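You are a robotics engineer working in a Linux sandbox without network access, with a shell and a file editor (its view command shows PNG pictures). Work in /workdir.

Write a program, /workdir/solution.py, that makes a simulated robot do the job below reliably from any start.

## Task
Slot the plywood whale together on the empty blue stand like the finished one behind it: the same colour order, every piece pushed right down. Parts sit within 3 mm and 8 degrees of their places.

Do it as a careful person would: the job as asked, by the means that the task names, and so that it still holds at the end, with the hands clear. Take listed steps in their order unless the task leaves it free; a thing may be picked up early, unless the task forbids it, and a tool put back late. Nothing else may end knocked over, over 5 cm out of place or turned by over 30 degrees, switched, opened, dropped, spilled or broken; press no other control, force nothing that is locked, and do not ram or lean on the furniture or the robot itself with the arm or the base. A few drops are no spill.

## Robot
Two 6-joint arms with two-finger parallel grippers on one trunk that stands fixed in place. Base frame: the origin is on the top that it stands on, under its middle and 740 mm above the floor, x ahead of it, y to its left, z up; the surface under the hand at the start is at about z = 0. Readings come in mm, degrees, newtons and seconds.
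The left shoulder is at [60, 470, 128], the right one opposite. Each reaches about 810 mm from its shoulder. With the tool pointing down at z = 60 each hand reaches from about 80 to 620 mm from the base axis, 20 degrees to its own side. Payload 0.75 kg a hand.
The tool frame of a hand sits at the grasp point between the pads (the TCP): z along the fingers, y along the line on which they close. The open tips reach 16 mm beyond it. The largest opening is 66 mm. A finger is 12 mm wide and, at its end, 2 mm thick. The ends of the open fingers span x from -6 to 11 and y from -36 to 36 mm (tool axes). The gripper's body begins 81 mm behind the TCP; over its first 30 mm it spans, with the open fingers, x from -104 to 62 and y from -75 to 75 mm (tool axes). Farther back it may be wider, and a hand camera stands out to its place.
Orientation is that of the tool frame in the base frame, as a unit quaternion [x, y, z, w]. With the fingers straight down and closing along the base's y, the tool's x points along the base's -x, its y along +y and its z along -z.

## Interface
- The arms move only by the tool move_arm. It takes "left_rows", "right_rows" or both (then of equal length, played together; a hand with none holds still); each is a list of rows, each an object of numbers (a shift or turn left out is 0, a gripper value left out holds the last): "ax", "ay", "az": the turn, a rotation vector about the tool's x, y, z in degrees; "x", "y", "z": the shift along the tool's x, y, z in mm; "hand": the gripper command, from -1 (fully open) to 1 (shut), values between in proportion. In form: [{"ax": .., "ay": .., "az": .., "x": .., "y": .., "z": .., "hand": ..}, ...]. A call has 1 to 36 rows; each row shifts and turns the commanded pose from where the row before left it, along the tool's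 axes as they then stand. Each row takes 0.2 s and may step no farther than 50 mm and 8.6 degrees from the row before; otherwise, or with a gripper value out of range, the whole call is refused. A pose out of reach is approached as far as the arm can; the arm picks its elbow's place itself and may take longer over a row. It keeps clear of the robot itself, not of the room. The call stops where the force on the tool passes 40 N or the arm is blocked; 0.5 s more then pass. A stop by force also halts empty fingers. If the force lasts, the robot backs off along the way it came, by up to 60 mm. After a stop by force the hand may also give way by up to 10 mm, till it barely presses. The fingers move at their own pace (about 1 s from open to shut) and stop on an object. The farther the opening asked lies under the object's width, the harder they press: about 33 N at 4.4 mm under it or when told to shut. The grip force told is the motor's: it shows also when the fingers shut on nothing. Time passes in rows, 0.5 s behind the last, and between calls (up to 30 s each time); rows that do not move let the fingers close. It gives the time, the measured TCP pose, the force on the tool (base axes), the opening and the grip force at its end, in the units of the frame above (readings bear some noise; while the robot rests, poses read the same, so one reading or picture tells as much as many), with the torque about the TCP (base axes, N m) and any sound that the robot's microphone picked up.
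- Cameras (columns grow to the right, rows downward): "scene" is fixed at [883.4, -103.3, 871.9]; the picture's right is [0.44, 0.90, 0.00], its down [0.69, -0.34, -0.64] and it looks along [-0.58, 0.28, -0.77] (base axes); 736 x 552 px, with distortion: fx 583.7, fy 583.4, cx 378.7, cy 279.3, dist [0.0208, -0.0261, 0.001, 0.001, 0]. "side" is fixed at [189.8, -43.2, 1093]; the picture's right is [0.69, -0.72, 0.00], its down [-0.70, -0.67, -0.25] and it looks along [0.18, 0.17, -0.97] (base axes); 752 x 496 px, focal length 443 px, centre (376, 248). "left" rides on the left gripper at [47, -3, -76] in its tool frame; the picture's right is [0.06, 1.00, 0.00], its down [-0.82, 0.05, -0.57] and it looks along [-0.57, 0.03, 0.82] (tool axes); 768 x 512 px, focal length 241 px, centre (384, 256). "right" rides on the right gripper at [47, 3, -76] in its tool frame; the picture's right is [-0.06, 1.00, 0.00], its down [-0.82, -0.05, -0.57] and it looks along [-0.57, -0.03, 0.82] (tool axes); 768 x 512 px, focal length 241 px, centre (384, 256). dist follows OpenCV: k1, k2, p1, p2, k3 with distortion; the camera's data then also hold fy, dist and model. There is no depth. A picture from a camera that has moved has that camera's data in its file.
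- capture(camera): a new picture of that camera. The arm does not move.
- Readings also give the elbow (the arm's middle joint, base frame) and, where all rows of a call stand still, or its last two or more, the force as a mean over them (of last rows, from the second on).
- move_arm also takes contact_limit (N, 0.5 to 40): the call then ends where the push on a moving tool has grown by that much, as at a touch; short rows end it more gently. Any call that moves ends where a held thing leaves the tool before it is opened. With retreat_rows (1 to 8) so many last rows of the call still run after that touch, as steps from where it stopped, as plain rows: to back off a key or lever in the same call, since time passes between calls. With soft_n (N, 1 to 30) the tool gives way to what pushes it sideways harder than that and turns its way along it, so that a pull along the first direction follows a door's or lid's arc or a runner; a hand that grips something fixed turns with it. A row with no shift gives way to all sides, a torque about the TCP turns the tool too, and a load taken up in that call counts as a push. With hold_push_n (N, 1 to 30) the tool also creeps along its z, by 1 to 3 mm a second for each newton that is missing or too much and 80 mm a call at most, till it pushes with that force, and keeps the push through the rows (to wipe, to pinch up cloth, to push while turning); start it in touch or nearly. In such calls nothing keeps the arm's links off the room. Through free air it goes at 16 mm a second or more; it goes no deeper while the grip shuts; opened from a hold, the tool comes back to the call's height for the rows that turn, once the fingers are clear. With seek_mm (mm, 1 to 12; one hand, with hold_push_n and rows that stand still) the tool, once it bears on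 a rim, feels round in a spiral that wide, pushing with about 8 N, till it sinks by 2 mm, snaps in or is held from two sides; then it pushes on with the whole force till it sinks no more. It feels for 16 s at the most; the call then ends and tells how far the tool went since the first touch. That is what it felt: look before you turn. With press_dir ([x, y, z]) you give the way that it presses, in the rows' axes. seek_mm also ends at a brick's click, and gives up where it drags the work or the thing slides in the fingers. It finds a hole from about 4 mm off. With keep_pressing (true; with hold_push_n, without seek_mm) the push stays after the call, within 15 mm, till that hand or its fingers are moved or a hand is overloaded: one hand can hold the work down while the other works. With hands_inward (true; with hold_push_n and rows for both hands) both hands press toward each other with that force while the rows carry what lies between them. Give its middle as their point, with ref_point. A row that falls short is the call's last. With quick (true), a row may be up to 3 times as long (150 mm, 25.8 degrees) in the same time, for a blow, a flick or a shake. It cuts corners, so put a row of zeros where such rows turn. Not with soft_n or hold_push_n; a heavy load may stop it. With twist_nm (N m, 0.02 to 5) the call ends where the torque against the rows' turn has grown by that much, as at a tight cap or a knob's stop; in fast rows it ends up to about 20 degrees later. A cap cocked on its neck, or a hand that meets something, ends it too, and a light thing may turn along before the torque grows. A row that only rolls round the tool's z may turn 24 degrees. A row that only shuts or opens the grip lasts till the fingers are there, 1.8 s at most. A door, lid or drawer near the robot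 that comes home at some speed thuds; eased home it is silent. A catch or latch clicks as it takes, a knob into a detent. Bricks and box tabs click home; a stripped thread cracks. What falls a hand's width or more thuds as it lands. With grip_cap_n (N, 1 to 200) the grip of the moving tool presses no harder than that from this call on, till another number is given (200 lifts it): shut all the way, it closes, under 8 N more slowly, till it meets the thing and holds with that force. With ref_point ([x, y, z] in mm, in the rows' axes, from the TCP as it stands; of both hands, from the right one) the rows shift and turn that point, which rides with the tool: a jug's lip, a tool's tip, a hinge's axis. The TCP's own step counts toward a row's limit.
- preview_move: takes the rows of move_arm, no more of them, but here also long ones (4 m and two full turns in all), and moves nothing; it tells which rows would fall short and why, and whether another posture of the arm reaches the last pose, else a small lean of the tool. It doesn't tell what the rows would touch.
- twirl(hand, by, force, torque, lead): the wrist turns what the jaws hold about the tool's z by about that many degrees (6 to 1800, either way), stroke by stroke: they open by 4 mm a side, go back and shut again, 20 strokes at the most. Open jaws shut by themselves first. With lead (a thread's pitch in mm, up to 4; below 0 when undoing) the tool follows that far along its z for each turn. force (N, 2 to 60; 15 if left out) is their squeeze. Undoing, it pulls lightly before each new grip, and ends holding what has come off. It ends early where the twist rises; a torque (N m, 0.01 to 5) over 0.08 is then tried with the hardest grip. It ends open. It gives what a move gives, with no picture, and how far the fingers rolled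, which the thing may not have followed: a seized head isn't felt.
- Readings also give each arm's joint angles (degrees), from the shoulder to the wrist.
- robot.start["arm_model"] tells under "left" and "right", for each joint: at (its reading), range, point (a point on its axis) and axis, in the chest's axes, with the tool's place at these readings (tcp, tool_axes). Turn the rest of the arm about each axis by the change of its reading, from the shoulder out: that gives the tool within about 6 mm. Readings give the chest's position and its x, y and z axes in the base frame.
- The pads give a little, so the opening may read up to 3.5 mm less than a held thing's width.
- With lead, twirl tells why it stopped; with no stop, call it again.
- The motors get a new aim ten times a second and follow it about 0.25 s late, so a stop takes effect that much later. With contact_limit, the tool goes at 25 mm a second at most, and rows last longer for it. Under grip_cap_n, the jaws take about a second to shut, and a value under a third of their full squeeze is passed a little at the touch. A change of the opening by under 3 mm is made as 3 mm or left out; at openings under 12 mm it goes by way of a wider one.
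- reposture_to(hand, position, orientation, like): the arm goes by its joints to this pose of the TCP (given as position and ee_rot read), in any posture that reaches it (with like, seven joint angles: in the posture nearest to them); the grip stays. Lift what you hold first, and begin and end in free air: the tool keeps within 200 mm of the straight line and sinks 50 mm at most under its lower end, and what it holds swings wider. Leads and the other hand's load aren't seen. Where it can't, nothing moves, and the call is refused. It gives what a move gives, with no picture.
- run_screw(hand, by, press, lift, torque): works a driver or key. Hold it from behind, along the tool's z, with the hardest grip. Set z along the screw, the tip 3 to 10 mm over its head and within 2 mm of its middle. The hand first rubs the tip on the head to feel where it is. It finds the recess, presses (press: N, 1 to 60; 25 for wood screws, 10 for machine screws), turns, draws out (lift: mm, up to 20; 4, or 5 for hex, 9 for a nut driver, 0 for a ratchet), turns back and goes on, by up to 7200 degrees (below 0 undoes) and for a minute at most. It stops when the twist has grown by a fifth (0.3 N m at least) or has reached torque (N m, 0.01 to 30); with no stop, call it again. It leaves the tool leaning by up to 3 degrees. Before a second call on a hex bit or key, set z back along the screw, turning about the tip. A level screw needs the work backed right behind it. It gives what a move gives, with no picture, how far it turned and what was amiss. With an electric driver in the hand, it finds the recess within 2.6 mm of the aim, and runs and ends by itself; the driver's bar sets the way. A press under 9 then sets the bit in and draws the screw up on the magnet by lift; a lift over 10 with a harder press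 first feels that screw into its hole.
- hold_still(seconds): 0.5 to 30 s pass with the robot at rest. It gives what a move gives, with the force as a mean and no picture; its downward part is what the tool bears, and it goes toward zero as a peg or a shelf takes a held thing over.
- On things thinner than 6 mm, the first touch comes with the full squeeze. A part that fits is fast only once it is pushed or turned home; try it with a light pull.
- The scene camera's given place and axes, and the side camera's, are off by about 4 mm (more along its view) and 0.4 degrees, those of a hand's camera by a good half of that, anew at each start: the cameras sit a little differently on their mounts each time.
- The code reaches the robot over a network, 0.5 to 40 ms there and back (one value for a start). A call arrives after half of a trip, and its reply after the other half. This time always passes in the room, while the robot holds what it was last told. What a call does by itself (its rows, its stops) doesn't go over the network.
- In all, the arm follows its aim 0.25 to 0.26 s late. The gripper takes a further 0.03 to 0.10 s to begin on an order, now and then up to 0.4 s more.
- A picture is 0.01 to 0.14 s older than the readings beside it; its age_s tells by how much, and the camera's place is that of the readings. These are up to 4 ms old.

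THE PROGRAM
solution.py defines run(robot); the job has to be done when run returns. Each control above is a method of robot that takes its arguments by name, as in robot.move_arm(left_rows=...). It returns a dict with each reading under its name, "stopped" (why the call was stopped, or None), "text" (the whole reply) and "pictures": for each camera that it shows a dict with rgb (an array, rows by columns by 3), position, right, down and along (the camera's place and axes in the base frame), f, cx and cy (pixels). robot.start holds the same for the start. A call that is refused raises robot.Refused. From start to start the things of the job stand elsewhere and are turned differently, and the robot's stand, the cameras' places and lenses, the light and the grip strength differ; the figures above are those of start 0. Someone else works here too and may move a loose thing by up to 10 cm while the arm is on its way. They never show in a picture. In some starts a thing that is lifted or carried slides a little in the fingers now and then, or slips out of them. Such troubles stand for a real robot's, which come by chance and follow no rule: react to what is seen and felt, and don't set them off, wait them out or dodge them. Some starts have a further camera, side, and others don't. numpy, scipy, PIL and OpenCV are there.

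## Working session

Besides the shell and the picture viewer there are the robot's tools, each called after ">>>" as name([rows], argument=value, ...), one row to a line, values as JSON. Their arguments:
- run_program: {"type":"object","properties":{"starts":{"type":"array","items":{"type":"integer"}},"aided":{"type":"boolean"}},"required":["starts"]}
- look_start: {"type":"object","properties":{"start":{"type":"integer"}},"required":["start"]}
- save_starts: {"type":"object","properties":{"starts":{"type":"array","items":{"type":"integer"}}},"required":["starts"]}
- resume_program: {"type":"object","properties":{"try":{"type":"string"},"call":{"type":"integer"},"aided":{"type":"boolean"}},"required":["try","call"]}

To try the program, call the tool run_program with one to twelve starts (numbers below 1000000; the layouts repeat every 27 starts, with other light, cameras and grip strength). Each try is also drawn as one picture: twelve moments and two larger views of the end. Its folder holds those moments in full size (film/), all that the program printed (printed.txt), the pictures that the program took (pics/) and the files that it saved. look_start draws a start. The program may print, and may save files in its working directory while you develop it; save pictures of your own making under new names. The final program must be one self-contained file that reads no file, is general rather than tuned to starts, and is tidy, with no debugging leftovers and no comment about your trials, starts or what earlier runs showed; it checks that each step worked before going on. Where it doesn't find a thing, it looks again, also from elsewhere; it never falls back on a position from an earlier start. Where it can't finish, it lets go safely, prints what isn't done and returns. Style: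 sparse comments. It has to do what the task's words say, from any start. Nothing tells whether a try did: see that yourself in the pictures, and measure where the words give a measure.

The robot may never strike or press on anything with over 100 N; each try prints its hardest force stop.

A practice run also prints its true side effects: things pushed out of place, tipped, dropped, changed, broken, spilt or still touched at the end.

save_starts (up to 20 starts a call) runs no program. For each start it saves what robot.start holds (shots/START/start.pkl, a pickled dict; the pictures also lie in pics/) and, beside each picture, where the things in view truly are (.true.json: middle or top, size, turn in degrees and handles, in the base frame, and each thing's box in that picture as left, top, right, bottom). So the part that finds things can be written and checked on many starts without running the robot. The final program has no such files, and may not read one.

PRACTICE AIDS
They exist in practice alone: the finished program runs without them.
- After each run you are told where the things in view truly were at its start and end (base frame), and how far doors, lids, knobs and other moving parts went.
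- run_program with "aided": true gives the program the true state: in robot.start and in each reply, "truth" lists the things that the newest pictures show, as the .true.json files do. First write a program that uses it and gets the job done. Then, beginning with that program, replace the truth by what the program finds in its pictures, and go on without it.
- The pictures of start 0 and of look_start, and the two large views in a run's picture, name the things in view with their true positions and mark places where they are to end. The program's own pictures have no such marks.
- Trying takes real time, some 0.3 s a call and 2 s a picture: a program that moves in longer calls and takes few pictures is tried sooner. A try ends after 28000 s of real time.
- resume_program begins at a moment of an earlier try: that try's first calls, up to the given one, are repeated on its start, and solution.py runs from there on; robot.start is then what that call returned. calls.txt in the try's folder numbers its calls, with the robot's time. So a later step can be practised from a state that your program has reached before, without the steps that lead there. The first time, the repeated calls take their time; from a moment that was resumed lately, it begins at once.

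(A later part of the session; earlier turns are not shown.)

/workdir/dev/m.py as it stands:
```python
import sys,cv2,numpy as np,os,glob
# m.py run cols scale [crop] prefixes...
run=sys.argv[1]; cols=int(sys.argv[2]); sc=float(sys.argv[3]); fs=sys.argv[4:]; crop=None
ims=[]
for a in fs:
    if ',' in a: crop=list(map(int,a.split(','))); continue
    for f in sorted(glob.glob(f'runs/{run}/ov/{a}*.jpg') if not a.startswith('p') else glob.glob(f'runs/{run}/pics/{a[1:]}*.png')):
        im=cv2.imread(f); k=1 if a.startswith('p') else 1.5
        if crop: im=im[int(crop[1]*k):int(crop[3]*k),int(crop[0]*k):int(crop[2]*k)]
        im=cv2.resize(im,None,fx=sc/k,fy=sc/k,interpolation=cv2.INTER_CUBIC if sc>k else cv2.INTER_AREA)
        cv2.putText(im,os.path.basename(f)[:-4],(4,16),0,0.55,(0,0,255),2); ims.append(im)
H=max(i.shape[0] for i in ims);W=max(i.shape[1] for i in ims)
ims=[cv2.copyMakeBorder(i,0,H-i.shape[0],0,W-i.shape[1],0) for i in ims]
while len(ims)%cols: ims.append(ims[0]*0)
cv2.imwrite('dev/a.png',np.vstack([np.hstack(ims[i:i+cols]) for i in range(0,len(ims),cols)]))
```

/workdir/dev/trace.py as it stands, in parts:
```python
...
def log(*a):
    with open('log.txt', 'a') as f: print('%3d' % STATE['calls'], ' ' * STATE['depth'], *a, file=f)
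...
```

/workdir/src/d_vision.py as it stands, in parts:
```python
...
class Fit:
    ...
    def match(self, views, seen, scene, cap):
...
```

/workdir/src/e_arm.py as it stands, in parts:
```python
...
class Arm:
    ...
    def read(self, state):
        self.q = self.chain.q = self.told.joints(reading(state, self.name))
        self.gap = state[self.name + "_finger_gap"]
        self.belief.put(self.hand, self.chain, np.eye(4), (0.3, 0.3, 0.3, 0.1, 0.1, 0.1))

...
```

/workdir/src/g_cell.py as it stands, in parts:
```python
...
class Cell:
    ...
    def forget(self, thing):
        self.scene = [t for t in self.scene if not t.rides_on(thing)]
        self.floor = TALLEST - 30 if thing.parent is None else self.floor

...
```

>>> run_program(starts=[0,3,11,17])

```text
start 0: the program ran to its end; ended at 904 s after 453 calls; force stops 0; side effects: none; picture: runs/011_start0/film.png
truly, at the start (base frame, mm): blue whale stand middle [260.0, 80.0, 12.0], turned 89.0 degrees; whale body middle [137.0, 146.0, 78.0], turned 71.0 degrees; red whale rib middle [351.0, -196.0, 61.0], turned 56.0 degrees; orange whale rib middle [292.0, 304.0, 60.0], turned 59.0 degrees; yellow whale rib middle [335.0, 376.0, 58.0], turned 59.0 degrees; green whale rib middle [304.0, -265.0, 54.0], turned 56.0 degrees; blue whale rib middle [270.0, 268.0, 48.0], turned 59.0 degrees; purple whale rib middle [375.0, -161.0, 43.0], turned 56.0 degrees; whale tail middle [327.0, -230.0, 43.0], turned 56.0 degrees; whale spout middle [313.0, 340.0, 43.0], turned 59.0 degrees; grooved block middle [339.0, -213.0, 11.0], turned 56.0 degrees; grooved block middle [302.0, 322.0, 11.0], turned 59.0 degrees; grooved rail middle [132.0, 131.0, 11.0], turned 71.0 degrees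; finished whale model middle [52.0, -210.0, 92.0], turned 124.0 degrees
truly, at the end (base frame, mm): blue whale stand middle [261.0, 79.0, 12.0], turned 89.0 degrees; whale body middle [261.0, 88.0, 78.0], turned 89.0 degrees; red whale rib middle [259.0, 13.0, 95.0], turned -92.0 degrees; orange whale rib middle [260.0, 40.0, 94.0], turned 89.0 degrees; yellow whale rib middle [260.0, 68.0, 92.0], turned 89.0 degrees; green whale rib middle [261.0, 96.0, 88.0], turned -91.0 degrees; blue whale rib middle [261.0, 124.0, 82.0], turned 89.0 degrees; purple whale rib middle [261.0, 152.0, 77.0], turned -91.0 degrees; whale tail middle [263.0, 208.0, 147.0], turned 89.0 degrees; whale spout middle [259.0, -18.0, 137.0], turned 89.0 degrees; grooved block middle [302.0, 322.0, 11.0], turned 59.0 degrees; grooved block middle [339.0, -213.0, 11.0], turned 56.0 degrees; finished whale model middle [52.0, -210.0, 92.0], turned 124.0 degrees; grooved rail middle [132.0, 131.0, 11.0], turned 71.0 degrees
the left arm can't reach
real 958 cpu 102 calls 453

start 3: the program ran to its end; ended at 976 s after 471 calls; force stops 0; side effects: none; picture: runs/011_start3/film.png
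truly, at the start (base frame, mm): blue whale stand middle [297.0, -10.0, 12.0], turned 74.0 degrees; whale body middle [137.0, 20.0, 78.0], turned 106.0 degrees; red whale rib middle [131.0, -244.0, 61.0], turned 115.0 degrees; orange whale rib middle [379.0, 226.0, 60.0], turned 90.0 degrees; yellow whale rib middle [379.0, 310.0, 58.0], turned 90.0 degrees; green whale rib middle [167.0, -320.0, 54.0], turned 115.0 degrees; blue whale rib middle [379.0, 184.0, 48.0], turned 90.0 degrees; purple whale rib middle [113.0, -206.0, 43.0], turned 115.0 degrees; whale tail middle [149.0, -282.0, 43.0], turned 115.0 degrees; whale spout middle [379.0, 268.0, 43.0], turned 90.0 degrees; grooved block middle [379.0, 247.0, 11.0], turned 90.0 degrees; grooved rail middle [141.0, 5.0, 11.0], turned 106.0 degrees; grooved block middle [140.0, -263.0, 11.0], turned 115.0 degrees; finished whale model middle [-89.0, -228.0, 92.0], turned 121.0 degrees
truly, at the end (base frame, mm): blue whale stand middle [298.0, -9.0, 12.0], turned 74.0 degrees; whale body middle [300.0, -1.0, 78.0], turned 74.0 degrees; red whale rib middle [279.0, -73.0, 95.0], turned 73.0 degrees; orange whale rib middle [287.0, -46.0, 94.0], turned 73.0 degrees; yellow whale rib middle [295.0, -19.0, 92.0], turned 74.0 degrees; green whale rib middle [303.0, 7.0, 88.0], turned 74.0 degrees; blue whale rib middle [311.0, 34.0, 82.0], turned 74.0 degrees; purple whale rib middle [318.0, 61.0, 77.0], turned -106.0 degrees; whale tail middle [334.0, 115.0, 147.0], turned 74.0 degrees; whale spout middle [271.0, -102.0, 137.0], turned 74.0 degrees; grooved block middle [378.0, 250.0, 11.0], turned 89.0 degrees; grooved block middle [140.0, -263.0, 11.0], turned 115.0 degrees
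real 1031 cpu 125 calls 471

start 11: the program ran to its end; ended at 1176 s after 614 calls; force stops 0; side effects: none; picture: runs/011_start11/film.png
truly, at the start (base frame, mm): blue whale stand middle [276.0, 51.0, 12.0], turned -71.0 degrees; whale body middle [95.0, 165.0, 78.0], turned 76.0 degrees; red whale rib middle [149.0, -223.0, 61.0], turned 78.0 degrees; orange whale rib middle [330.0, 343.0, 60.0], turned 127.0 degrees; yellow whale rib middle [279.0, 410.0, 58.0], turned 127.0 degrees; green whale rib middle [131.0, -305.0, 54.0], turned 78.0 degrees; blue whale rib middle [355.0, 309.0, 48.0], turned 127.0 degrees; purple whale rib middle [158.0, -182.0, 43.0], turned 78.0 degrees; whale tail middle [140.0, -264.0, 43.0], turned 78.0 degrees; whale spout middle [305.0, 376.0, 43.0], turned 127.0 degrees; grooved block middle [317.0, 359.0, 11.0], turned 127.0 degrees; grooved rail middle [91.0, 150.0, 11.0], turned 76.0 degrees; grooved block middle [144.0, -244.0, 11.0], turned 78.0 degrees; finished whale model middle [-2.0, -212.0, 92.0], turned 96.0 degrees
truly, at the end (base frame, mm): blue whale stand middle [277.0, 50.0, 12.0], turned -71.0 degrees; whale body middle [280.0, 41.0, 78.0], turned -71.0 degrees; red whale rib middle [255.0, 112.0, 95.0], turned -71.0 degrees; orange whale rib middle [265.0, 86.0, 94.0], turned 109.0 degrees; yellow whale rib middle [274.0, 59.0, 92.0], turned 109.0 degrees; green whale rib middle [283.0, 33.0, 88.0], turned -70.0 degrees; blue whale rib middle [292.0, 6.0, 82.0], turned 109.0 degrees; purple whale rib middle [301.0, -20.0, 77.0], turned -71.0 degrees; whale tail middle [319.0, -73.0, 147.0], turned -71.0 degrees; whale spout middle [246.0, 140.0, 137.0], turned 109.0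 degrees; grooved block middle [317.0, 360.0, 11.0], turned 127.0 degrees; grooved block middle [144.0, -245.0, 11.0], turned 78.0 degrees; finished whale model middle [-2.0, -212.0, 92.0], turned 96.0 degrees
the stand has moved
the stand has moved
real 1330 cpu 153 calls 614

start 17: the program ran to its end; ended at 953 s after 462 calls; force stops 0; side effects: none; picture: runs/011_start17/film.png
truly, at the start (base frame, mm): blue whale stand middle [227.0, -23.0, 12.0], turned 107.0 degrees; whale body middle [97.0, 71.0, 78.0], turned 89.0 degrees; red whale rib middle [289.0, -296.0, 61.0], turned 109.0 degrees; orange whale rib middle [221.0, 254.0, 60.0], turned 96.0 degrees; yellow whale rib middle [212.0, 338.0, 58.0], turned 96.0 degrees; green whale rib middle [316.0, -375.0, 54.0], turned 109.0 degrees; blue whale rib middle [225.0, 212.0, 48.0], turned 96.0 degrees; purple whale rib middle [275.0, -256.0, 43.0], turned 109.0 degrees; whale tail middle [303.0, -336.0, 43.0], turned 109.0 degrees; whale spout middle [216.0, 296.0, 43.0], turned 96.0 degrees; grooved block middle [296.0, -316.0, 11.0], turned 109.0 degrees; grooved block middle [218.0, 275.0, 11.0], turned 96.0 degrees; grooved rail middle [97.0, 56.0, 11.0], turned 89.0 degrees; finished whale model middle [-77.0, -219.0, 92.0], turned 118.0 degrees
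truly, at the end (base frame, mm): blue whale stand middle [227.0, -21.0, 12.0], turned 107.0 degrees; whale body middle [225.0, -12.0, 78.0], turned 107.0 degrees; red whale rib middle [247.0, -84.0, 95.0], turned 107.0 degrees; orange whale rib middle [238.0, -58.0, 94.0], turned -74.0 degrees; yellow whale rib middle [230.0, -31.0, 92.0], turned 107.0 degrees; green whale rib middle [222.0, -4.0, 88.0], turned 108.0 degrees; blue whale rib middle [214.0, 22.0, 82.0], turned 108.0 degrees; purple whale rib middle [205.0, 49.0, 77.0], turned 106.0 degrees; whale tail middle [189.0, 103.0, 147.0], turned 107.0 degrees; whale spout middle [256.0, -113.0, 137.0], turned -73.0 degrees; grooved block middle [295.0, -314.0, 11.0], turned 109.0 degrees; grooved block middle [218.0, 275.0, 11.0], turned 96.0 degrees
real 1033 cpu 109 calls 462
```

View /workdir/runs/011_start11/film.png

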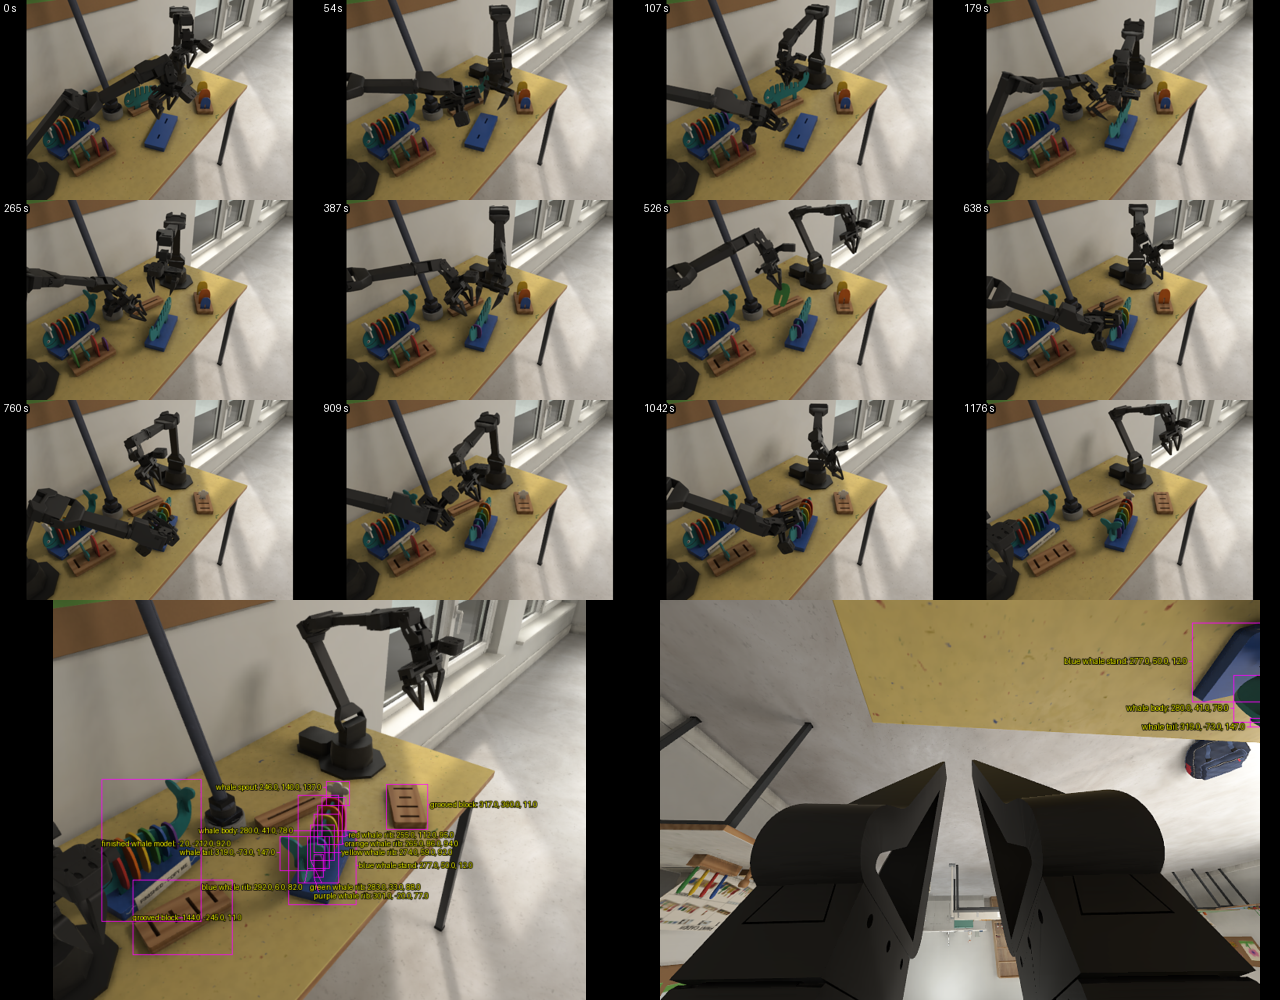

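```bash
cd /workdir; cp -r src dev/src_v3; ls runs/011_start0; head -c 1500 runs/011_start0/calls.txt; grep -v '> ' runs/011_start0/log.txt | head -120 | cut -c1-200
```

```text
calls.txt
film
film.png
log.txt
ov
pics
printed.txt
rec.pkl
solution.py
1 4.2 s move_arm
2 10.5 s move_arm
3 10.6 s capture
4 18.0 s move_arm
5 18.0 s capture
6 25.0 s move_arm
7 25.1 s capture
8 33.3 s move_arm
9 37.6 s move_arm
10 37.6 s capture
11 46.5 s move_arm
12 49.9 s move_arm
13 49.9 s capture
14 56.4 s move_arm
15 56.5 s capture
16 64.4 s move_arm
17 64.4 s capture
18 72.6 s move_arm
19 72.6 s capture
20 83.3 s move_arm
21 84.3 s move_arm
22 84.3 s capture
23 93.0 s move_arm
24 93.1 s capture
25 100.7 s move_arm
26 100.7 s capture
27 110.0 s move_arm
28 112.6 s move_arm
29 112.6 s capture
30 112.7 s capture
31 115.5 s move_arm
32 118.2 s move_arm
33 118.3 s capture
34 121.1 s move_arm
35 123.3 s move_arm
36 124.4 s move_arm
37 126.8 s move_arm
38 128.7 s move_arm
39 133.5 s move_arm
40 141.4 s move_arm
41 141.4 s capture
42 141.4 s capture
43 143.8 s move_arm
44 143.8 s capture
45 143.8 s capture
46 145.6 s move_arm
47 147.1 s move_arm
48 148.6 s move_arm
49 150.2 s move_arm
50 151.7 s move_arm
51 153.9 s move_arm
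52 153.9 s capture
53 156.2 s move_arm
54 156.2 s capture
55 157.7 s move_arm
56 158.6 s move_arm
57 160.9 s move_arm
58 161.0 s capture
59 161.0 s capture
60 162.9 s move_arm
61 170.3 s move_arm
62 170.4 s capture
63 170.4 s capture
64 172.2 s move_arm
65 180.0 s move_arm
66 182.2 s move_arm
67 184.9 s move_arm
68 185.0 s capture
69 187.7 s move_arm
70 189.9 s move_arm
71 190.8 s move_arm
72 193.1 s move_arm
73 195.1 s move_arm
74 201.9 s move_arm
75 210.2 s move_arm
76 211.0 s move_arm
77 211.0 s capture
78 211.1 s capture
7  0  park left
  1  park right
  2  survey body red rib orange rib yellow rib green rib blue rib purple rib spout tail
  3    look sc 0.0s chi 0 
  3     sweep stand blue (470, 600) 0.89 [262.  84.] 0.1s
  3     sweep rail wood (470, 600) 0.69 [136. 126.] 0.2s
  3     sweep block wood (470, 600) 0.69 [304. 322.] 0.0s
  3     sweep block wood (470, 600) 0.41 [ 339. -217.] 0.0s
  3     sweep model blue (470, 600) 0.39 [  59. -217.] 0.6s
  3    2.3s missing [] colours True slots True
  3  calibrate left
  5    look le 0.4s chi 2 sta 1.00/280 rai 0.95/463 blo 0.91/92 blo 0.87/223 mod 0.00/0
  7    look le 0.3s chi 2 sta 1.00/36 rai 0.88/105 blo 0.86/383 blo 0.00/0 mod 0.67/6
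 10     sweep stand blue (125, 125) 0.87 [16.  0.  0.  0.  0.  0.] 0.0s
 10    look le 1.0s chi 5 sta 0.56/190 rai 0.73/426 blo 0.00/0 blo 0.85/430 mod 0.79/131
 13    look le 0.3s chi 7 sta 1.00/108 rai 0.73/181 blo 0.82/399 blo 0.75/99 mod 0.00/0
 15     sweep model blue (125, 125) 0.13 [-2. -3.  0.  0.  0.  0.] 0.5s
 15    look le 1.2s chi 4 sta 1.00/228 rai 0.90/388 blo 0.77/463 blo 0.72/72 mod 0.70/296
 15  calibrate right
 17    look ri 0.5s chi 6 sta 1.00/247 rai 0.97/674 blo 0.75/233 blo 0.89/123 mod 0.00/0
 19     sweep block wood (125, 125) 0.38 [ 3.  2. -0.  0.  0.  0.] 0.2s
 19     sweep model blue (125, 125) 0.10 [-11.  12.   0.   0.   0.   6.] 0.4s
 19    look ri 2.8s chi 8 sta 0.87/99 rai 0.95/168 blo 0.70/207 blo 0.84/432 mod 0.68/205
 22     sweep stand blue (125, 125) 0.12 [-8. -0. -0.  0.  0. -3.] 0.0s
 22    look ri 0.8s chi 3 sta 0.13/102 rai 0.93/358 blo 0.72/230 blo 0.00/0 mod 0.00/0
 24     sweep model blue (125, 125) 0.11 [-18.   2.   0.   0.   0.   3.] 0.5s
 24    look ri 1.1s chi 4 sta 1.00/43 rai 0.00/0 blo 0.00/0 blo 0.80/426 mod 0.50/223
 26     sweep stand blue (125, 125) 0.99 [0. 0. 0. 0. 0. 0.] 0.0s
 26    look ri 0.6s chi 5 sta 0.86/217 rai 0.89/410 blo 0.73/293 blo 0.85/106 mod 0.00/0
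 26  fit body
 26   plan body
 26    0.9s left 10@10,111 w6 None 
 26   pick left body
 30      sweep stand blue (125, 125) 0.97 [12. -4.  0.  0.  0.  0.] 0.1s
 30     look le sc 1.5s chi 7 sta 0.76/337 rai 0.97/748 blo 0.92/247 blo 0.96/279 mod 0.80/817
 30    grip 22.0
 31     gap 22.2 0.1
 33      sweep stand blue (125, 125) 0.84 [-8.  4. -0.  0.  0.  0.] 0.0s
 33     look le 0.7s chi 1 sta 0.54/188 rai 0.98/425 blo 0.00/0 blo 0.00/0 mod 0.76/523
 33    take left body
 35     grip 0.0
 36      gap 5.1 33.0
 38   plan body
 38    0.5s left 10@11,111 w6 None 
 38   insert left body
 39    watch right body
 42     look ri le 0.2s chi 5 sta 0.97/365 bod 0.92/787
 42          body off [ 0.12 -0.55 36.67 -0.06  0.02 -0.51] sd [0.3 0.4 0.3 0.2 0.2 0.1] sup 0.92/787 in left hand [ 0.5  0.2 -1.2 -0.1 -0.1  0.2] 
 45     look ri le 0.2s chi 2 sta 0.96/355 bod 0.95/875
 45          body off [ 1.34  0.27 19.22 -0.03 -0.28  0.17] sd [0.3 0.2 0.3 0.1 0.2 0.1] sup 0.95/875 in left hand [ 0.5  0.2 -1.1 -0.1  0.2  0.2] 
 52     look ri 0.1s chi 0 sta 0.99/155 bod 0.95/613
 52          body off [ 0.34 -0.94  7.6  -0.03 -0.3   0.1 ] sd [0.3 0.6 0.3 0.3 0.2 0.2] sup 0.95/613 in left hand [ 0.3  0.2 -1.  -0.1  0.5  0. ] 
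 54     look ri 0.1s chi 0 sta 0.99/152 bod 0.95/590
 54          body off [ 0.38 -1.22 -1.05 -0.2  -0.11  0.1 ] sd [0.3 0.6 0.3 0.3 0.2 0.2] sup 0.95/590 in left hand [ 0.4  0.2 -1.3  0.   0.7  0. ] 
 55    grip 14.0
 56     gap 14.1 0.0
 59     look ri le 0.2s chi 2 sta 0.96/1178
 59          body off [ 0.02 -0.32 -1.34  0.13 -0.06  0.09] sd [0.2 0.2 0.3 0.1 0.1 0.1] sup 0.95/852 in stand  
 59  fit purple rib
 59   plan purple rib
 59    0.4s left 50@-18,44 w6 None 
 59   pick left purple rib
 59    grip 66.0
 60     gap 65.8 0.0
 63     look le sc 0.5s chi 4 sta 0.97/299 rai 0.95/77 blo 0.92/246 blo 0.82/652 mod 0.82/318
 63    grip 22.0
 64     gap 21.8 0.0
 64    park right
 68      sweep block wood (125, 125) 0.38 [1. 6. 0. 0. 0. 0.] 0.2s
 68     look le 0.6s chi 1 sta 0.00/0 rai 0.00/0 blo 0.00/0 blo 0.71/410 mod 0.00/0
 68    take left purple rib
 70     grip 0.0
 71      gap 4.8 33.1
 73   plan purple rib
 73    0.3s left 50@-17,45 w6 None 
 73   insert left purple rib
 74    watch right purple rib
 78     look ri le 0.2s chi 10 sta 0.94/1094 pur 0.79/236
 78          purple rib off [ 0.56  0.32 88.49  0.56 -0.63  0.11] sd [0.3 0.2 0.3 0.3 0.5 0.4] sup 0.79/236 in left hand [ 0.3  0.  -0.1 -0.5 -0.8  0.1] lean -0.0
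 81     look ri le 0.2s chi 3 sta 0.93/1130 pur 0.82/248
 81          purple rib off [ 0.21  0.96 69.87  0.07  0.57  0.27] sd [0.3 0.2 0.3 0.2 0.5 0.4] sup 0.82/248 in left hand [ 0.6  0.1  1.3 -0.5 -0.3  0.1] lean -0.0
 84     look ri 0.1s chi 2 sta 0.93/555 pur 0.90/146
 84          purple rib off [-0.8   0.65 57.04  0.3   0.8  -0.21] sd [0.4 0.5 0.4 0.5 0.5 0.7] sup 0.90/146 in left hand [ 1.2  0.1  1.8 -0.6  0.5  0.4] lean 0.1
 87     look ri le 0.2s chi 4 sta 0.89/1200 pur 0.88/180
 87          purple rib off [-0.22 -0.87 39.52 -0.33 -0.51 -0.01] sd [0.4 0.2 0.4 0.2 0.6 0.5] sup 0.88/180 in left hand [ 1.1  0.1  1.6 -0.5  0.1  0.1] lean 0.1
 89     look ri 0.1s chi 1 sta 0.90/581 pur 0.88/84
 89          purple rib off [-0.49  0.7  25.04  0.3  -0.17  0.08] sd [0.5 0.5 0.5 0.5 0.6 0.7] sup 0.88/84 in left hand [ 1.5  0.1  2.  -0.7  0.3  0.3] lean 0.3
 91     look ri 0.1s chi 1 sta 0.90/610 pur 0.90/67
 91          purple rib off [-0.71  0.55 -2.62 -0.02  0.47  0.12] sd [0.7 0.7 0.7 0.6 0.9 0.9] sup 0.90/67 in left hand [ 1.8  0.1  1.8 -0.8  1.8  0.4] lean 0.9
 92    grip 14.0
 93     gap 13.8 0.2
 96     look ri le 0.2s chi 8 sta 0.74/1250
 96          purple rib off [-0.17 -0.07 -2.09 -0.08 -0.86 -0.18] sd [0.3 0.2 0.4 0.2 0.4 0.6] sup 0.90/176 in body  lean 0.9
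 96   plan purple rib
 96    0.4s left 30@-16,42 w6 None 
 96   pick left purple rib
 96    grip 66.0
 97     gap 65.6 0.0
100     look le sc 0.6s chi 4 sta 0.81/941 rai 0.93/55 blo 0.74/679 blo 0.83/293 mod 0.77/337
100          purple rib off [-0.15  0.02 -2.2  -0.13 -0.85  0.09] sd [0.3 0.2 0.4 0.2 0.4 0.4] sup 0.88/97 in body  lean 0.9
100    grip 22.0
101     gap 22.1 0.0
103      sweep stand blue (125, 125) 0.55 [-4. -4. -0.  0.  0.  0.] 0.1s
103      sweep block wood (125, 125) 0.28 [ 3.  2. -0. -0.  0.  4.] 0.2s
103     look le 1.3s chi 3 sta 0.67/585 rai 0.00/0 blo 0.46/384 blo 0.36/11 mod 0.00/0
103          purple rib off [-0.13  0.04 -2.1  -0.13 -0.84  0.1 ] sd [0.3 0.2 0.4 0.2 0.4 0.3] sup 0.89/81 in body  lean 0.9
103    take left purple rib
105     grip 0.0
106      gap 4.8 33.1
106   plan purple rib
106    0.3s left 30@-16,42 w6 None 
106   insert left purple rib
106    watch right purple rib
109      sweep stand blue (125, 125) 0.52 [-8. -0. -0.  0.  0. -3.] 0.2s
109     look ri le 0.6s chi 5 sta 0.54/773 pur 0.78/131
109          purple rib off [-0.43  0.    0.82 -0.12 -0.25  0.3 ] sd [0.6 0.4 0.5 0.3 0.9 0.8] sup 0.78/131 in left hand [-1.9  0.1 -2.3 -0.2  0.6 -0. ] lean 0.9
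109    STUCK the left arm can't reach
109   recover
110   plan purple rib
110    0.3s left 31@-16,39 w6 None 
```

```bash
cd /workdir; python3 dev/m.py 011_start0 2 1.0 096 109 022 010; grep -v '> ' runs/011_start0/log.txt | grep -E 'off .* in (body|stand)|STUCK|END|base' | cut -c1-170
```

```text
 59          body off [ 0.02 -0.32 -1.34  0.13 -0.06  0.09] sd [0.2 0.2 0.3 0.1 0.1 0.1] sup 0.95/852 in stand  
 96          purple rib off [-0.17 -0.07 -2.09 -0.08 -0.86 -0.18] sd [0.3 0.2 0.4 0.2 0.4 0.6] sup 0.90/176 in body  lean 0.9
100          purple rib off [-0.15  0.02 -2.2  -0.13 -0.85  0.09] sd [0.3 0.2 0.4 0.2 0.4 0.4] sup 0.88/97 in body  lean 0.9
103          purple rib off [-0.13  0.04 -2.1  -0.13 -0.84  0.1 ] sd [0.3 0.2 0.4 0.2 0.4 0.3] sup 0.89/81 in body  lean 0.9
109    STUCK the left arm can't reach
132          purple rib off [ 0.07  0.01 -0.23 -0.23  0.3  -0.08] sd [0.3 0.2 0.4 0.2 0.5 0.4] sup 0.93/165 in body  lean 0.2
166          blue rib off [-0.35 -0.14 -1.56  0.15 -1.53  0.16] sd [0.3 0.2 0.4 0.2 0.4 0.5] sup 0.91/216 in body  lean 1.2
216          green rib off [ 0.2   0.12 -2.24  0.25  1.84  0.36] sd [0.3 0.2 0.4 0.2 0.3 0.4] sup 0.79/213 in body  lean 1.8
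220          green rib off [ 0.18  0.12 -2.37  0.38  1.84  0.42] sd [0.3 0.2 0.3 0.2 0.3 0.3] sup 0.85/142 in body  lean 1.7
223          green rib off [ 0.17  0.12 -2.42  0.35  1.84  0.44] sd [0.3 0.2 0.3 0.1 0.3 0.3] sup 0.87/108 in body  lean 1.6
238          green rib off [-0.03  0.04 -0.78  0.23  0.11  0.13] sd [0.2 0.2 0.3 0.2 0.3 0.4] sup 0.86/262 in body  lean 1.8
272          yellow rib off [-0.07  0.03 -2.05 -0.15 -0.27  0.33] sd [0.3 0.2 0.3 0.2 0.2 0.5] sup 0.79/212 in body  lean 1.7
276          yellow rib off [-0.07  0.   -2.07 -0.21 -0.29  0.47] sd [0.3 0.2 0.3 0.1 0.2 0.4] sup 0.75/118 in body  lean 1.7
279          yellow rib off [-0.07  0.02 -2.09 -0.21 -0.3   0.54] sd [0.2 0.2 0.3 0.1 0.2 0.3] sup 0.80/95 in body  lean 1.7
292          yellow rib off [-0.07  0.05 -0.51 -0.08  0.32  0.53] sd [0.3 0.2 0.3 0.2 0.3 0.5] sup 0.82/212 in body  lean 1.2
331          orange rib off [-0.   -0.16 -1.19  0.08 -0.23  0.79] sd [0.3 0.3 0.4 0.2 0.3 0.6] sup 0.81/253 in body  lean -0.2
369          red rib off [ 0.11 -0.08 -1.52 -0.33  0.39  0.32] sd [0.3 0.2 0.3 0.2 0.3 0.4] sup 0.86/200 in body  lean 0.1
414          spout off [ 0.41 -0.12 -1.49  0.49  1.81  0.76] sd [0.3 0.2 0.4 0.3 0.4 0.4] sup 0.73/239 in body  lean -0.5
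450          tail off [-0.28  0.17 -0.34  0.38 -2.36 -0.76] sd [0.3 0.2 0.3 0.3 0.3 0.3] sup 0.50/284 in body  lean 1.1
453  left base [ 61.19 466.37 127.81   0.08   0.21   0.08] off [-0.2  -0.11 -0.16 -0.05  1.27 -1.91] cam [ 46.02  -3.07 -75.49] fr [0.04 0.22 0.21 0.09 0.04 0.15]
453  right base [  53.47 -473.68  127.52   -0.02    0.08    0.03] off [ 0.09 -0.23 -0.1   0.55 -2.19  2.07] cam [ 46.27   1.96 -71.15] fr [0.11 0.19 0.11 0.16 0.2  0.25]
453  END stand [260.2  75.1  12. ] -90.9 
453  END rail [131.1 127.8  11. ] 71.5 
453  END body [261.9  85.   77.4] 89.0 [ 0.07 -0.18 -1.69  1.08  0.29 -0.05]
453  END block [301.2 319.6  11. ] 59.9 
453  END orange rib [261.3  37.2  93.8] -0.8 [-0.26 -0.33 -0.09 -0.04  0.16  0.11]
453  END yellow rib [262.1  65.4  91.3] -0.9 [ 0.2   0.04 -0.4   0.06  0.05  0.08]
453  END blue rib [261.7 121.1  80.8] -0.6 [-0.29 -0.14 -0.56 -0.13 -0.85  0.35]
453  END spout [262.7 -20.4 136.3] -0.2 [ 0.38 -0.16 -1.24  0.49  1.67  0.73]
453  END block [ 339.6 -215.    11. ] 56.3 
453  END red rib [260.5   9.7  94.5] 179.4 [-0.02 -0.26 -0.72 -0.22  0.53  0.39]
453  END green rib [262.2  93.2  86.9] 178.9 [ 0.06  0.22 -0.62  0.15 -0.11 -0.18]
453  END purple rib [262.7 149.   76.1] 179.2 [-0.02  0.32 -0.13  0.25  0.44  0.13]
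453  END tail [263.4 204.9 144.9] -1.7 [-0.28  0.17 -0.34  0.38 -2.36 -0.76]
453  END model [  56.6 -221.9   12. ] 123.9 
```

View /workdir/dev/a.png

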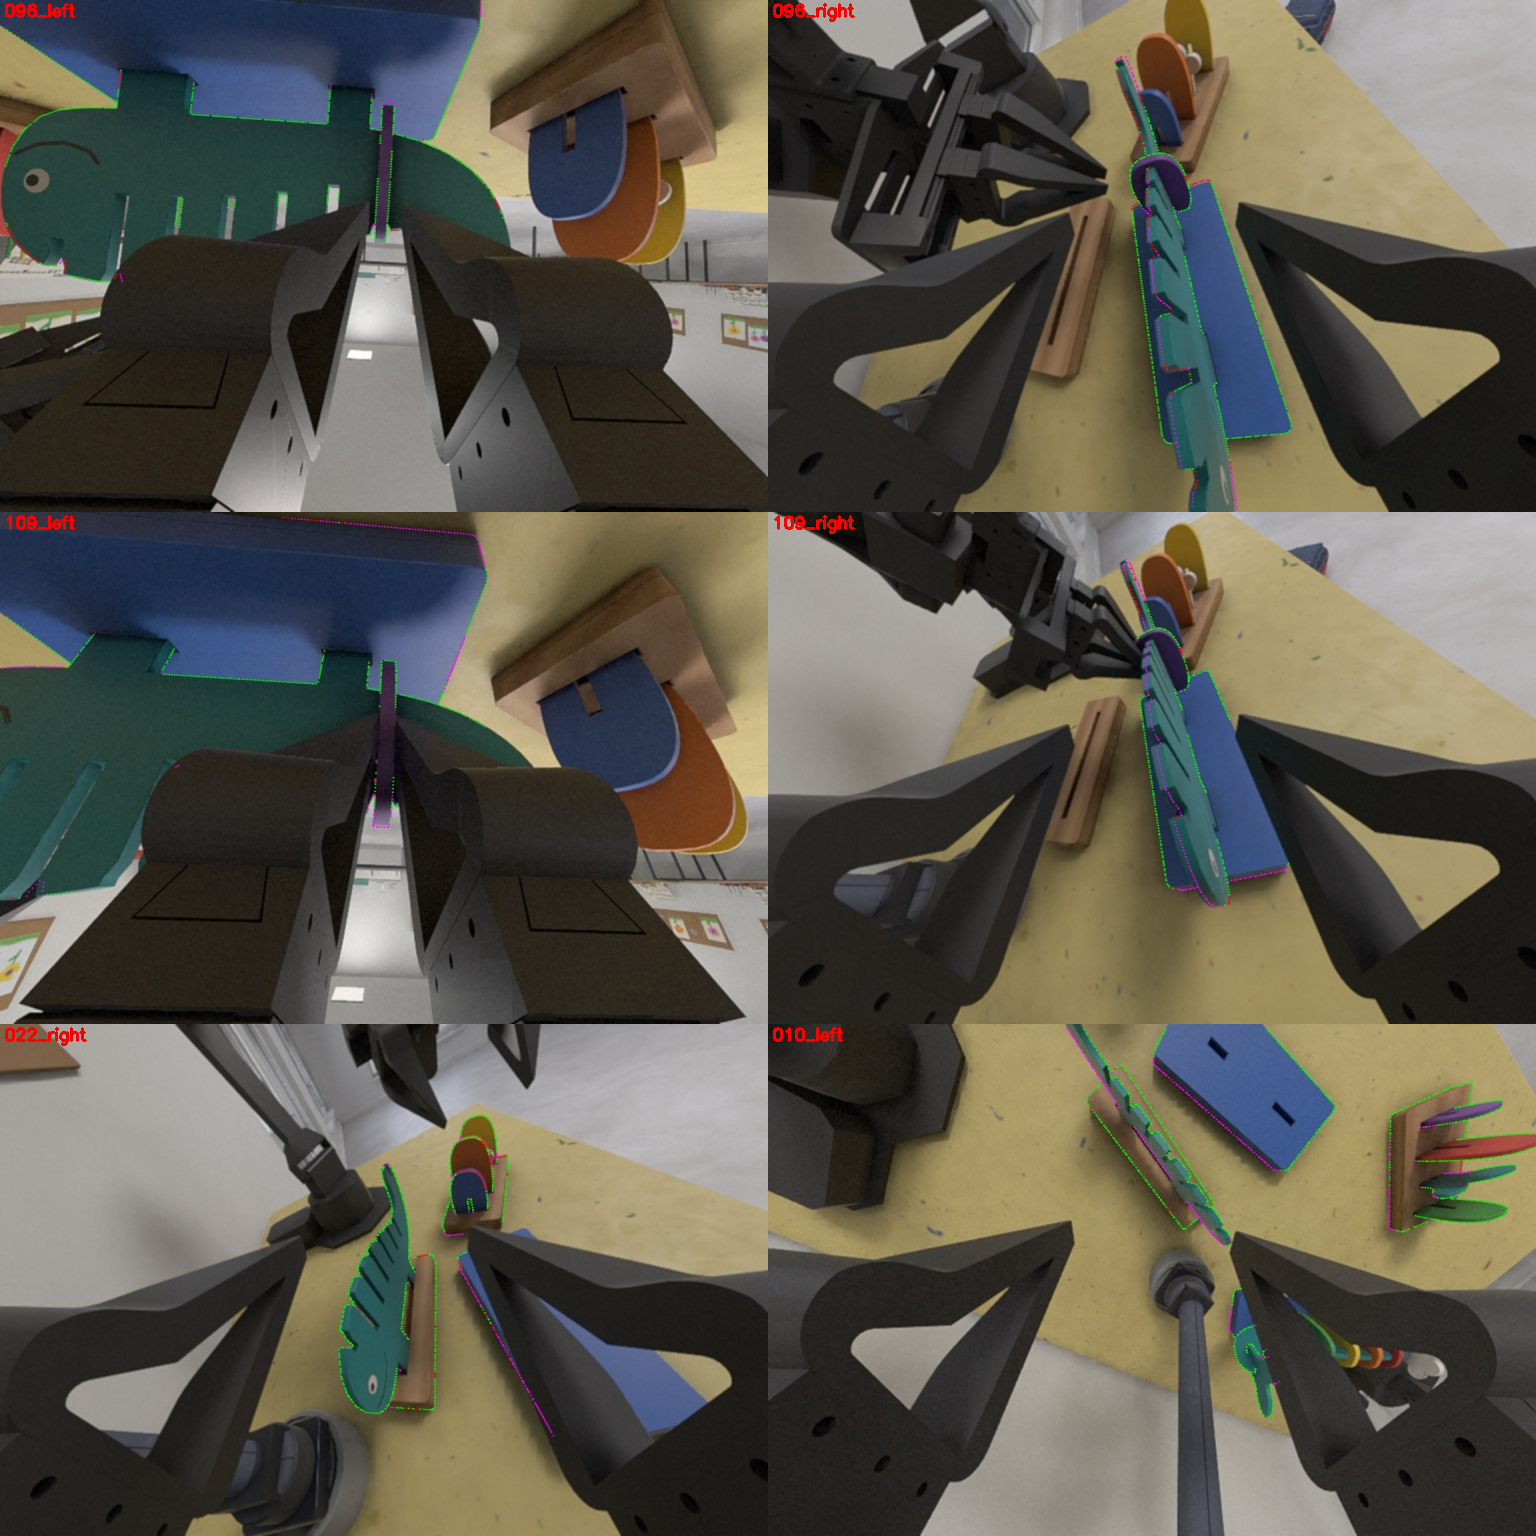

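```bash
cd /workdir; cat > dev/sum.py <<'E'
import sys,re,glob
for d in sorted(sum([glob.glob(f'runs/{a}*') for a in sys.argv[1:]],[])):
    t=open(d+'/log.txt').read(); print('==',d)
    chunks=re.split(r'(?m)^\s*\d+  fit ',t)
    print('  survey views',len(re.findall('next_view',chunks[0])),'looks',chunks[0].count(' look '),re.findall(r'STUCK.*|forget.*',chunks[0]))
    for c in chunks[1:]:
        name=c.split()[0]; ev=[]
        for l in c.split('\n'):
            m=re.match(r'\s*(\d+) +(pick|hand_over|insert|survey|recover|forget|STUCK|TEXT|Traceback|next_view|set_down)(.*)',l)
            if m: ev.append({'pick':'P'+m[3][1:2],'hand_over':'H','insert':'I'+m[3][1:2],'recover':'','next_view':'v'}.get(m[2],f'[{m[1]} {m[2]}{m[3][:70]}]'))
        z=[float(x[2]) for x in [re.findall(r'-?\d+\.?\d*',y) for y in re.findall(r'off \[([^\]]*)\] sd',c)]]
        F=[max(abs(float(v)) for v in x.split()) for x in re.findall(r'F \[([^\]]*)\]',c)]
        print('  %-6s'%name,' '.join(e for e in ev if e),'| z',' '.join('%.0f'%v if v>3 else '%.1f'%v for v in z[1:]),'| F %.0f'%max(F+[0]))
E
python3 dev/sum.py 011
```

```text
== runs/011_start0
  survey views 0 looks 11 []
  body   Pl Il | z 19 8 -1.1 -1.3 | F 6
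  purple Pl Il Pl Il [109 STUCK the left arm can't reach] Il | z 70 57 40 25 -2.6 -2.1 -2.2 -2.1 0.8 86 71 58 40 28 -0.1 -0.2 | F 9
  blue   Pl Il | z 82 69 44 32 -1.5 -1.6 | F 6
  green  Pr H Il Pl Il | z 89 78 50 36 -2.2 -2.2 -2.4 -2.4 0.3 -0.4 -0.8 | F 6
  yellow Pl Il Pl Il | z 100 88 55 40 -2.5 -2.0 -2.1 -2.1 -0.2 -0.1 -0.5 | F 7
  orange Pl Il | z 107 94 58 51 57 44 -1.1 -1.2 | F 8
  red    Pr Ir | z 107 91 59 45 -1.3 -1.5 | F 9
  spout  Pl Il | z 43 26 24 16 24 9 -1.3 -1.5 | F 13
  tail   Pl Il | z 41 29 24 10 -0.9 -0.3 | F 11
== runs/011_start11
  survey views 0 looks 12 []
  body   Pl Il [52 STUCK the stand has moved] Il [57 STUCK the stand has moved] Il Pl Il Pl Il Pl Il Pl Il | z 20 8 -1.7 37 37 18 6 -2.5 -3.4 -3.3 -3.3 -1.2 -1.3 -1.9 -1.9 -1.9 -1.3 -1.4 -1.9 -1.9 -1.9 -1.3 -1.6 -1.9 -2.0 -2.0 -1.3 -1.4 -1.3 | F 8
  purple Pr Ir Pr Ir | z 68 60 40 26 -2.6 -2.3 -2.3 -2.3 0.3 0.1 -0.3 | F 5
  blue   Pl Il | z 82 68 44 31 -1.2 -1.2 | F 7
  green  Pr Ir | z 92 80 52 37 -1.3 -1.4 | F 9
  yellow Pl Il | z 99 86 51 41 -5.0 -1.2 | F 9
  orange Pl Il Pl Il Pl Il Pl Il Pl Il Pl Il Pl Il | z 105 93 57 45 -3.8 -3.5 -3.5 -3.5 -1.8 -2.5 -2.3 -2.3 -2.3 -2.4 -2.7 -2.6 -2.7 -2.7 -2.4 -2.4 -2.4 -2.4 -2.4 -1.1 -1.6 -2.0 -2.0 -1.9 -1.8 -2.0 -1.7 -1.7 -1.7 -1.1 -1.7 -1.5 | F 8
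  red    Pr Ir Pl Il | z 98 93 59 45 -1.9 -1.8 -1.7 -1.7 -2.5 -2.9 -0.5 | F 12
  spout  Pl Il | z 43 31 24 11 -1.4 -1.3 | F 4
  tail   Pr Ir | z 40 29 24 10 0.2 0.0 | F 6
== runs/011_start17
  survey views 0 looks 12 []
  body   Pl Il Pl Il | z 17 7 -2.4 -2.3 -2.3 -2.3 -0.8 -1.5 -1.3 | F 8
  purple Pr Ir | z 70 59 41 27 2.4 0.8 -1.3 | F 11
  blue   Pl Il | z 82 66 43 31 -0.6 -0.4 | F 6
  green  Pr Ir | z 92 78 50 37 -1.7 -1.1 | F 7
  yellow Pl H Ir Pr Ir | z 99 85 56 41 -2.5 -2.1 -2.1 -2.1 -0.3 -0.5 -0.4 | F 7
  orange Pl H Ir | z 105 92 58 44 -1.1 -0.5 | F 6
  red    Pr Ir | z 106 94 57 44 -1.6 -1.1 | F 6
  spout  Pl H Ir Pr Ir | z 40 30 25 10 -2.2 -1.6 -1.7 -1.8 -0.5 -1.1 -0.9 | F 6
  tail   Pr Ir | z 37 27 21 7 -0.2 -0.3 | F 14
== runs/011_start3
  survey views 0 looks 12 []
  body   Pl Il Pl Il | z 20 8 -1.4 -1.9 -1.8 -1.8 -0.7 -1.3 -1.4 | F 12
  purple Pr H Il | z 70 58 39 26 -3.4 -1.0 | F 5
  blue   Pl Il | z 84 67 46 32 -4.1 -0.9 | F 5
  green  Pr Ir | z 91 81 54 39 -1.1 -1.1 | F 13
  yellow Pl Il Pr Ir | z 97 88 55 41 -4.7 -2.6 -2.5 -2.5 -0.5 -0.8 -0.4 | F 11
  orange Pl Il Pr Ir | z 104 92 57 45 -2.4 -2.2 -2.1 -2.1 -0.1 -0.3 0.1 | F 12
  red    Pr Ir Pr Ir | z 106 91 57 44 -3.4 -3.5 -3.5 -3.5 -0.4 -0.8 -1.2 | F 8
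  spout  Pl Il | z 41 32 24 12 -0.3 -0.8 | F 15
  tail   Pr H Il | z 40 29 24 12 -0.0 -0.1 | F 4
```

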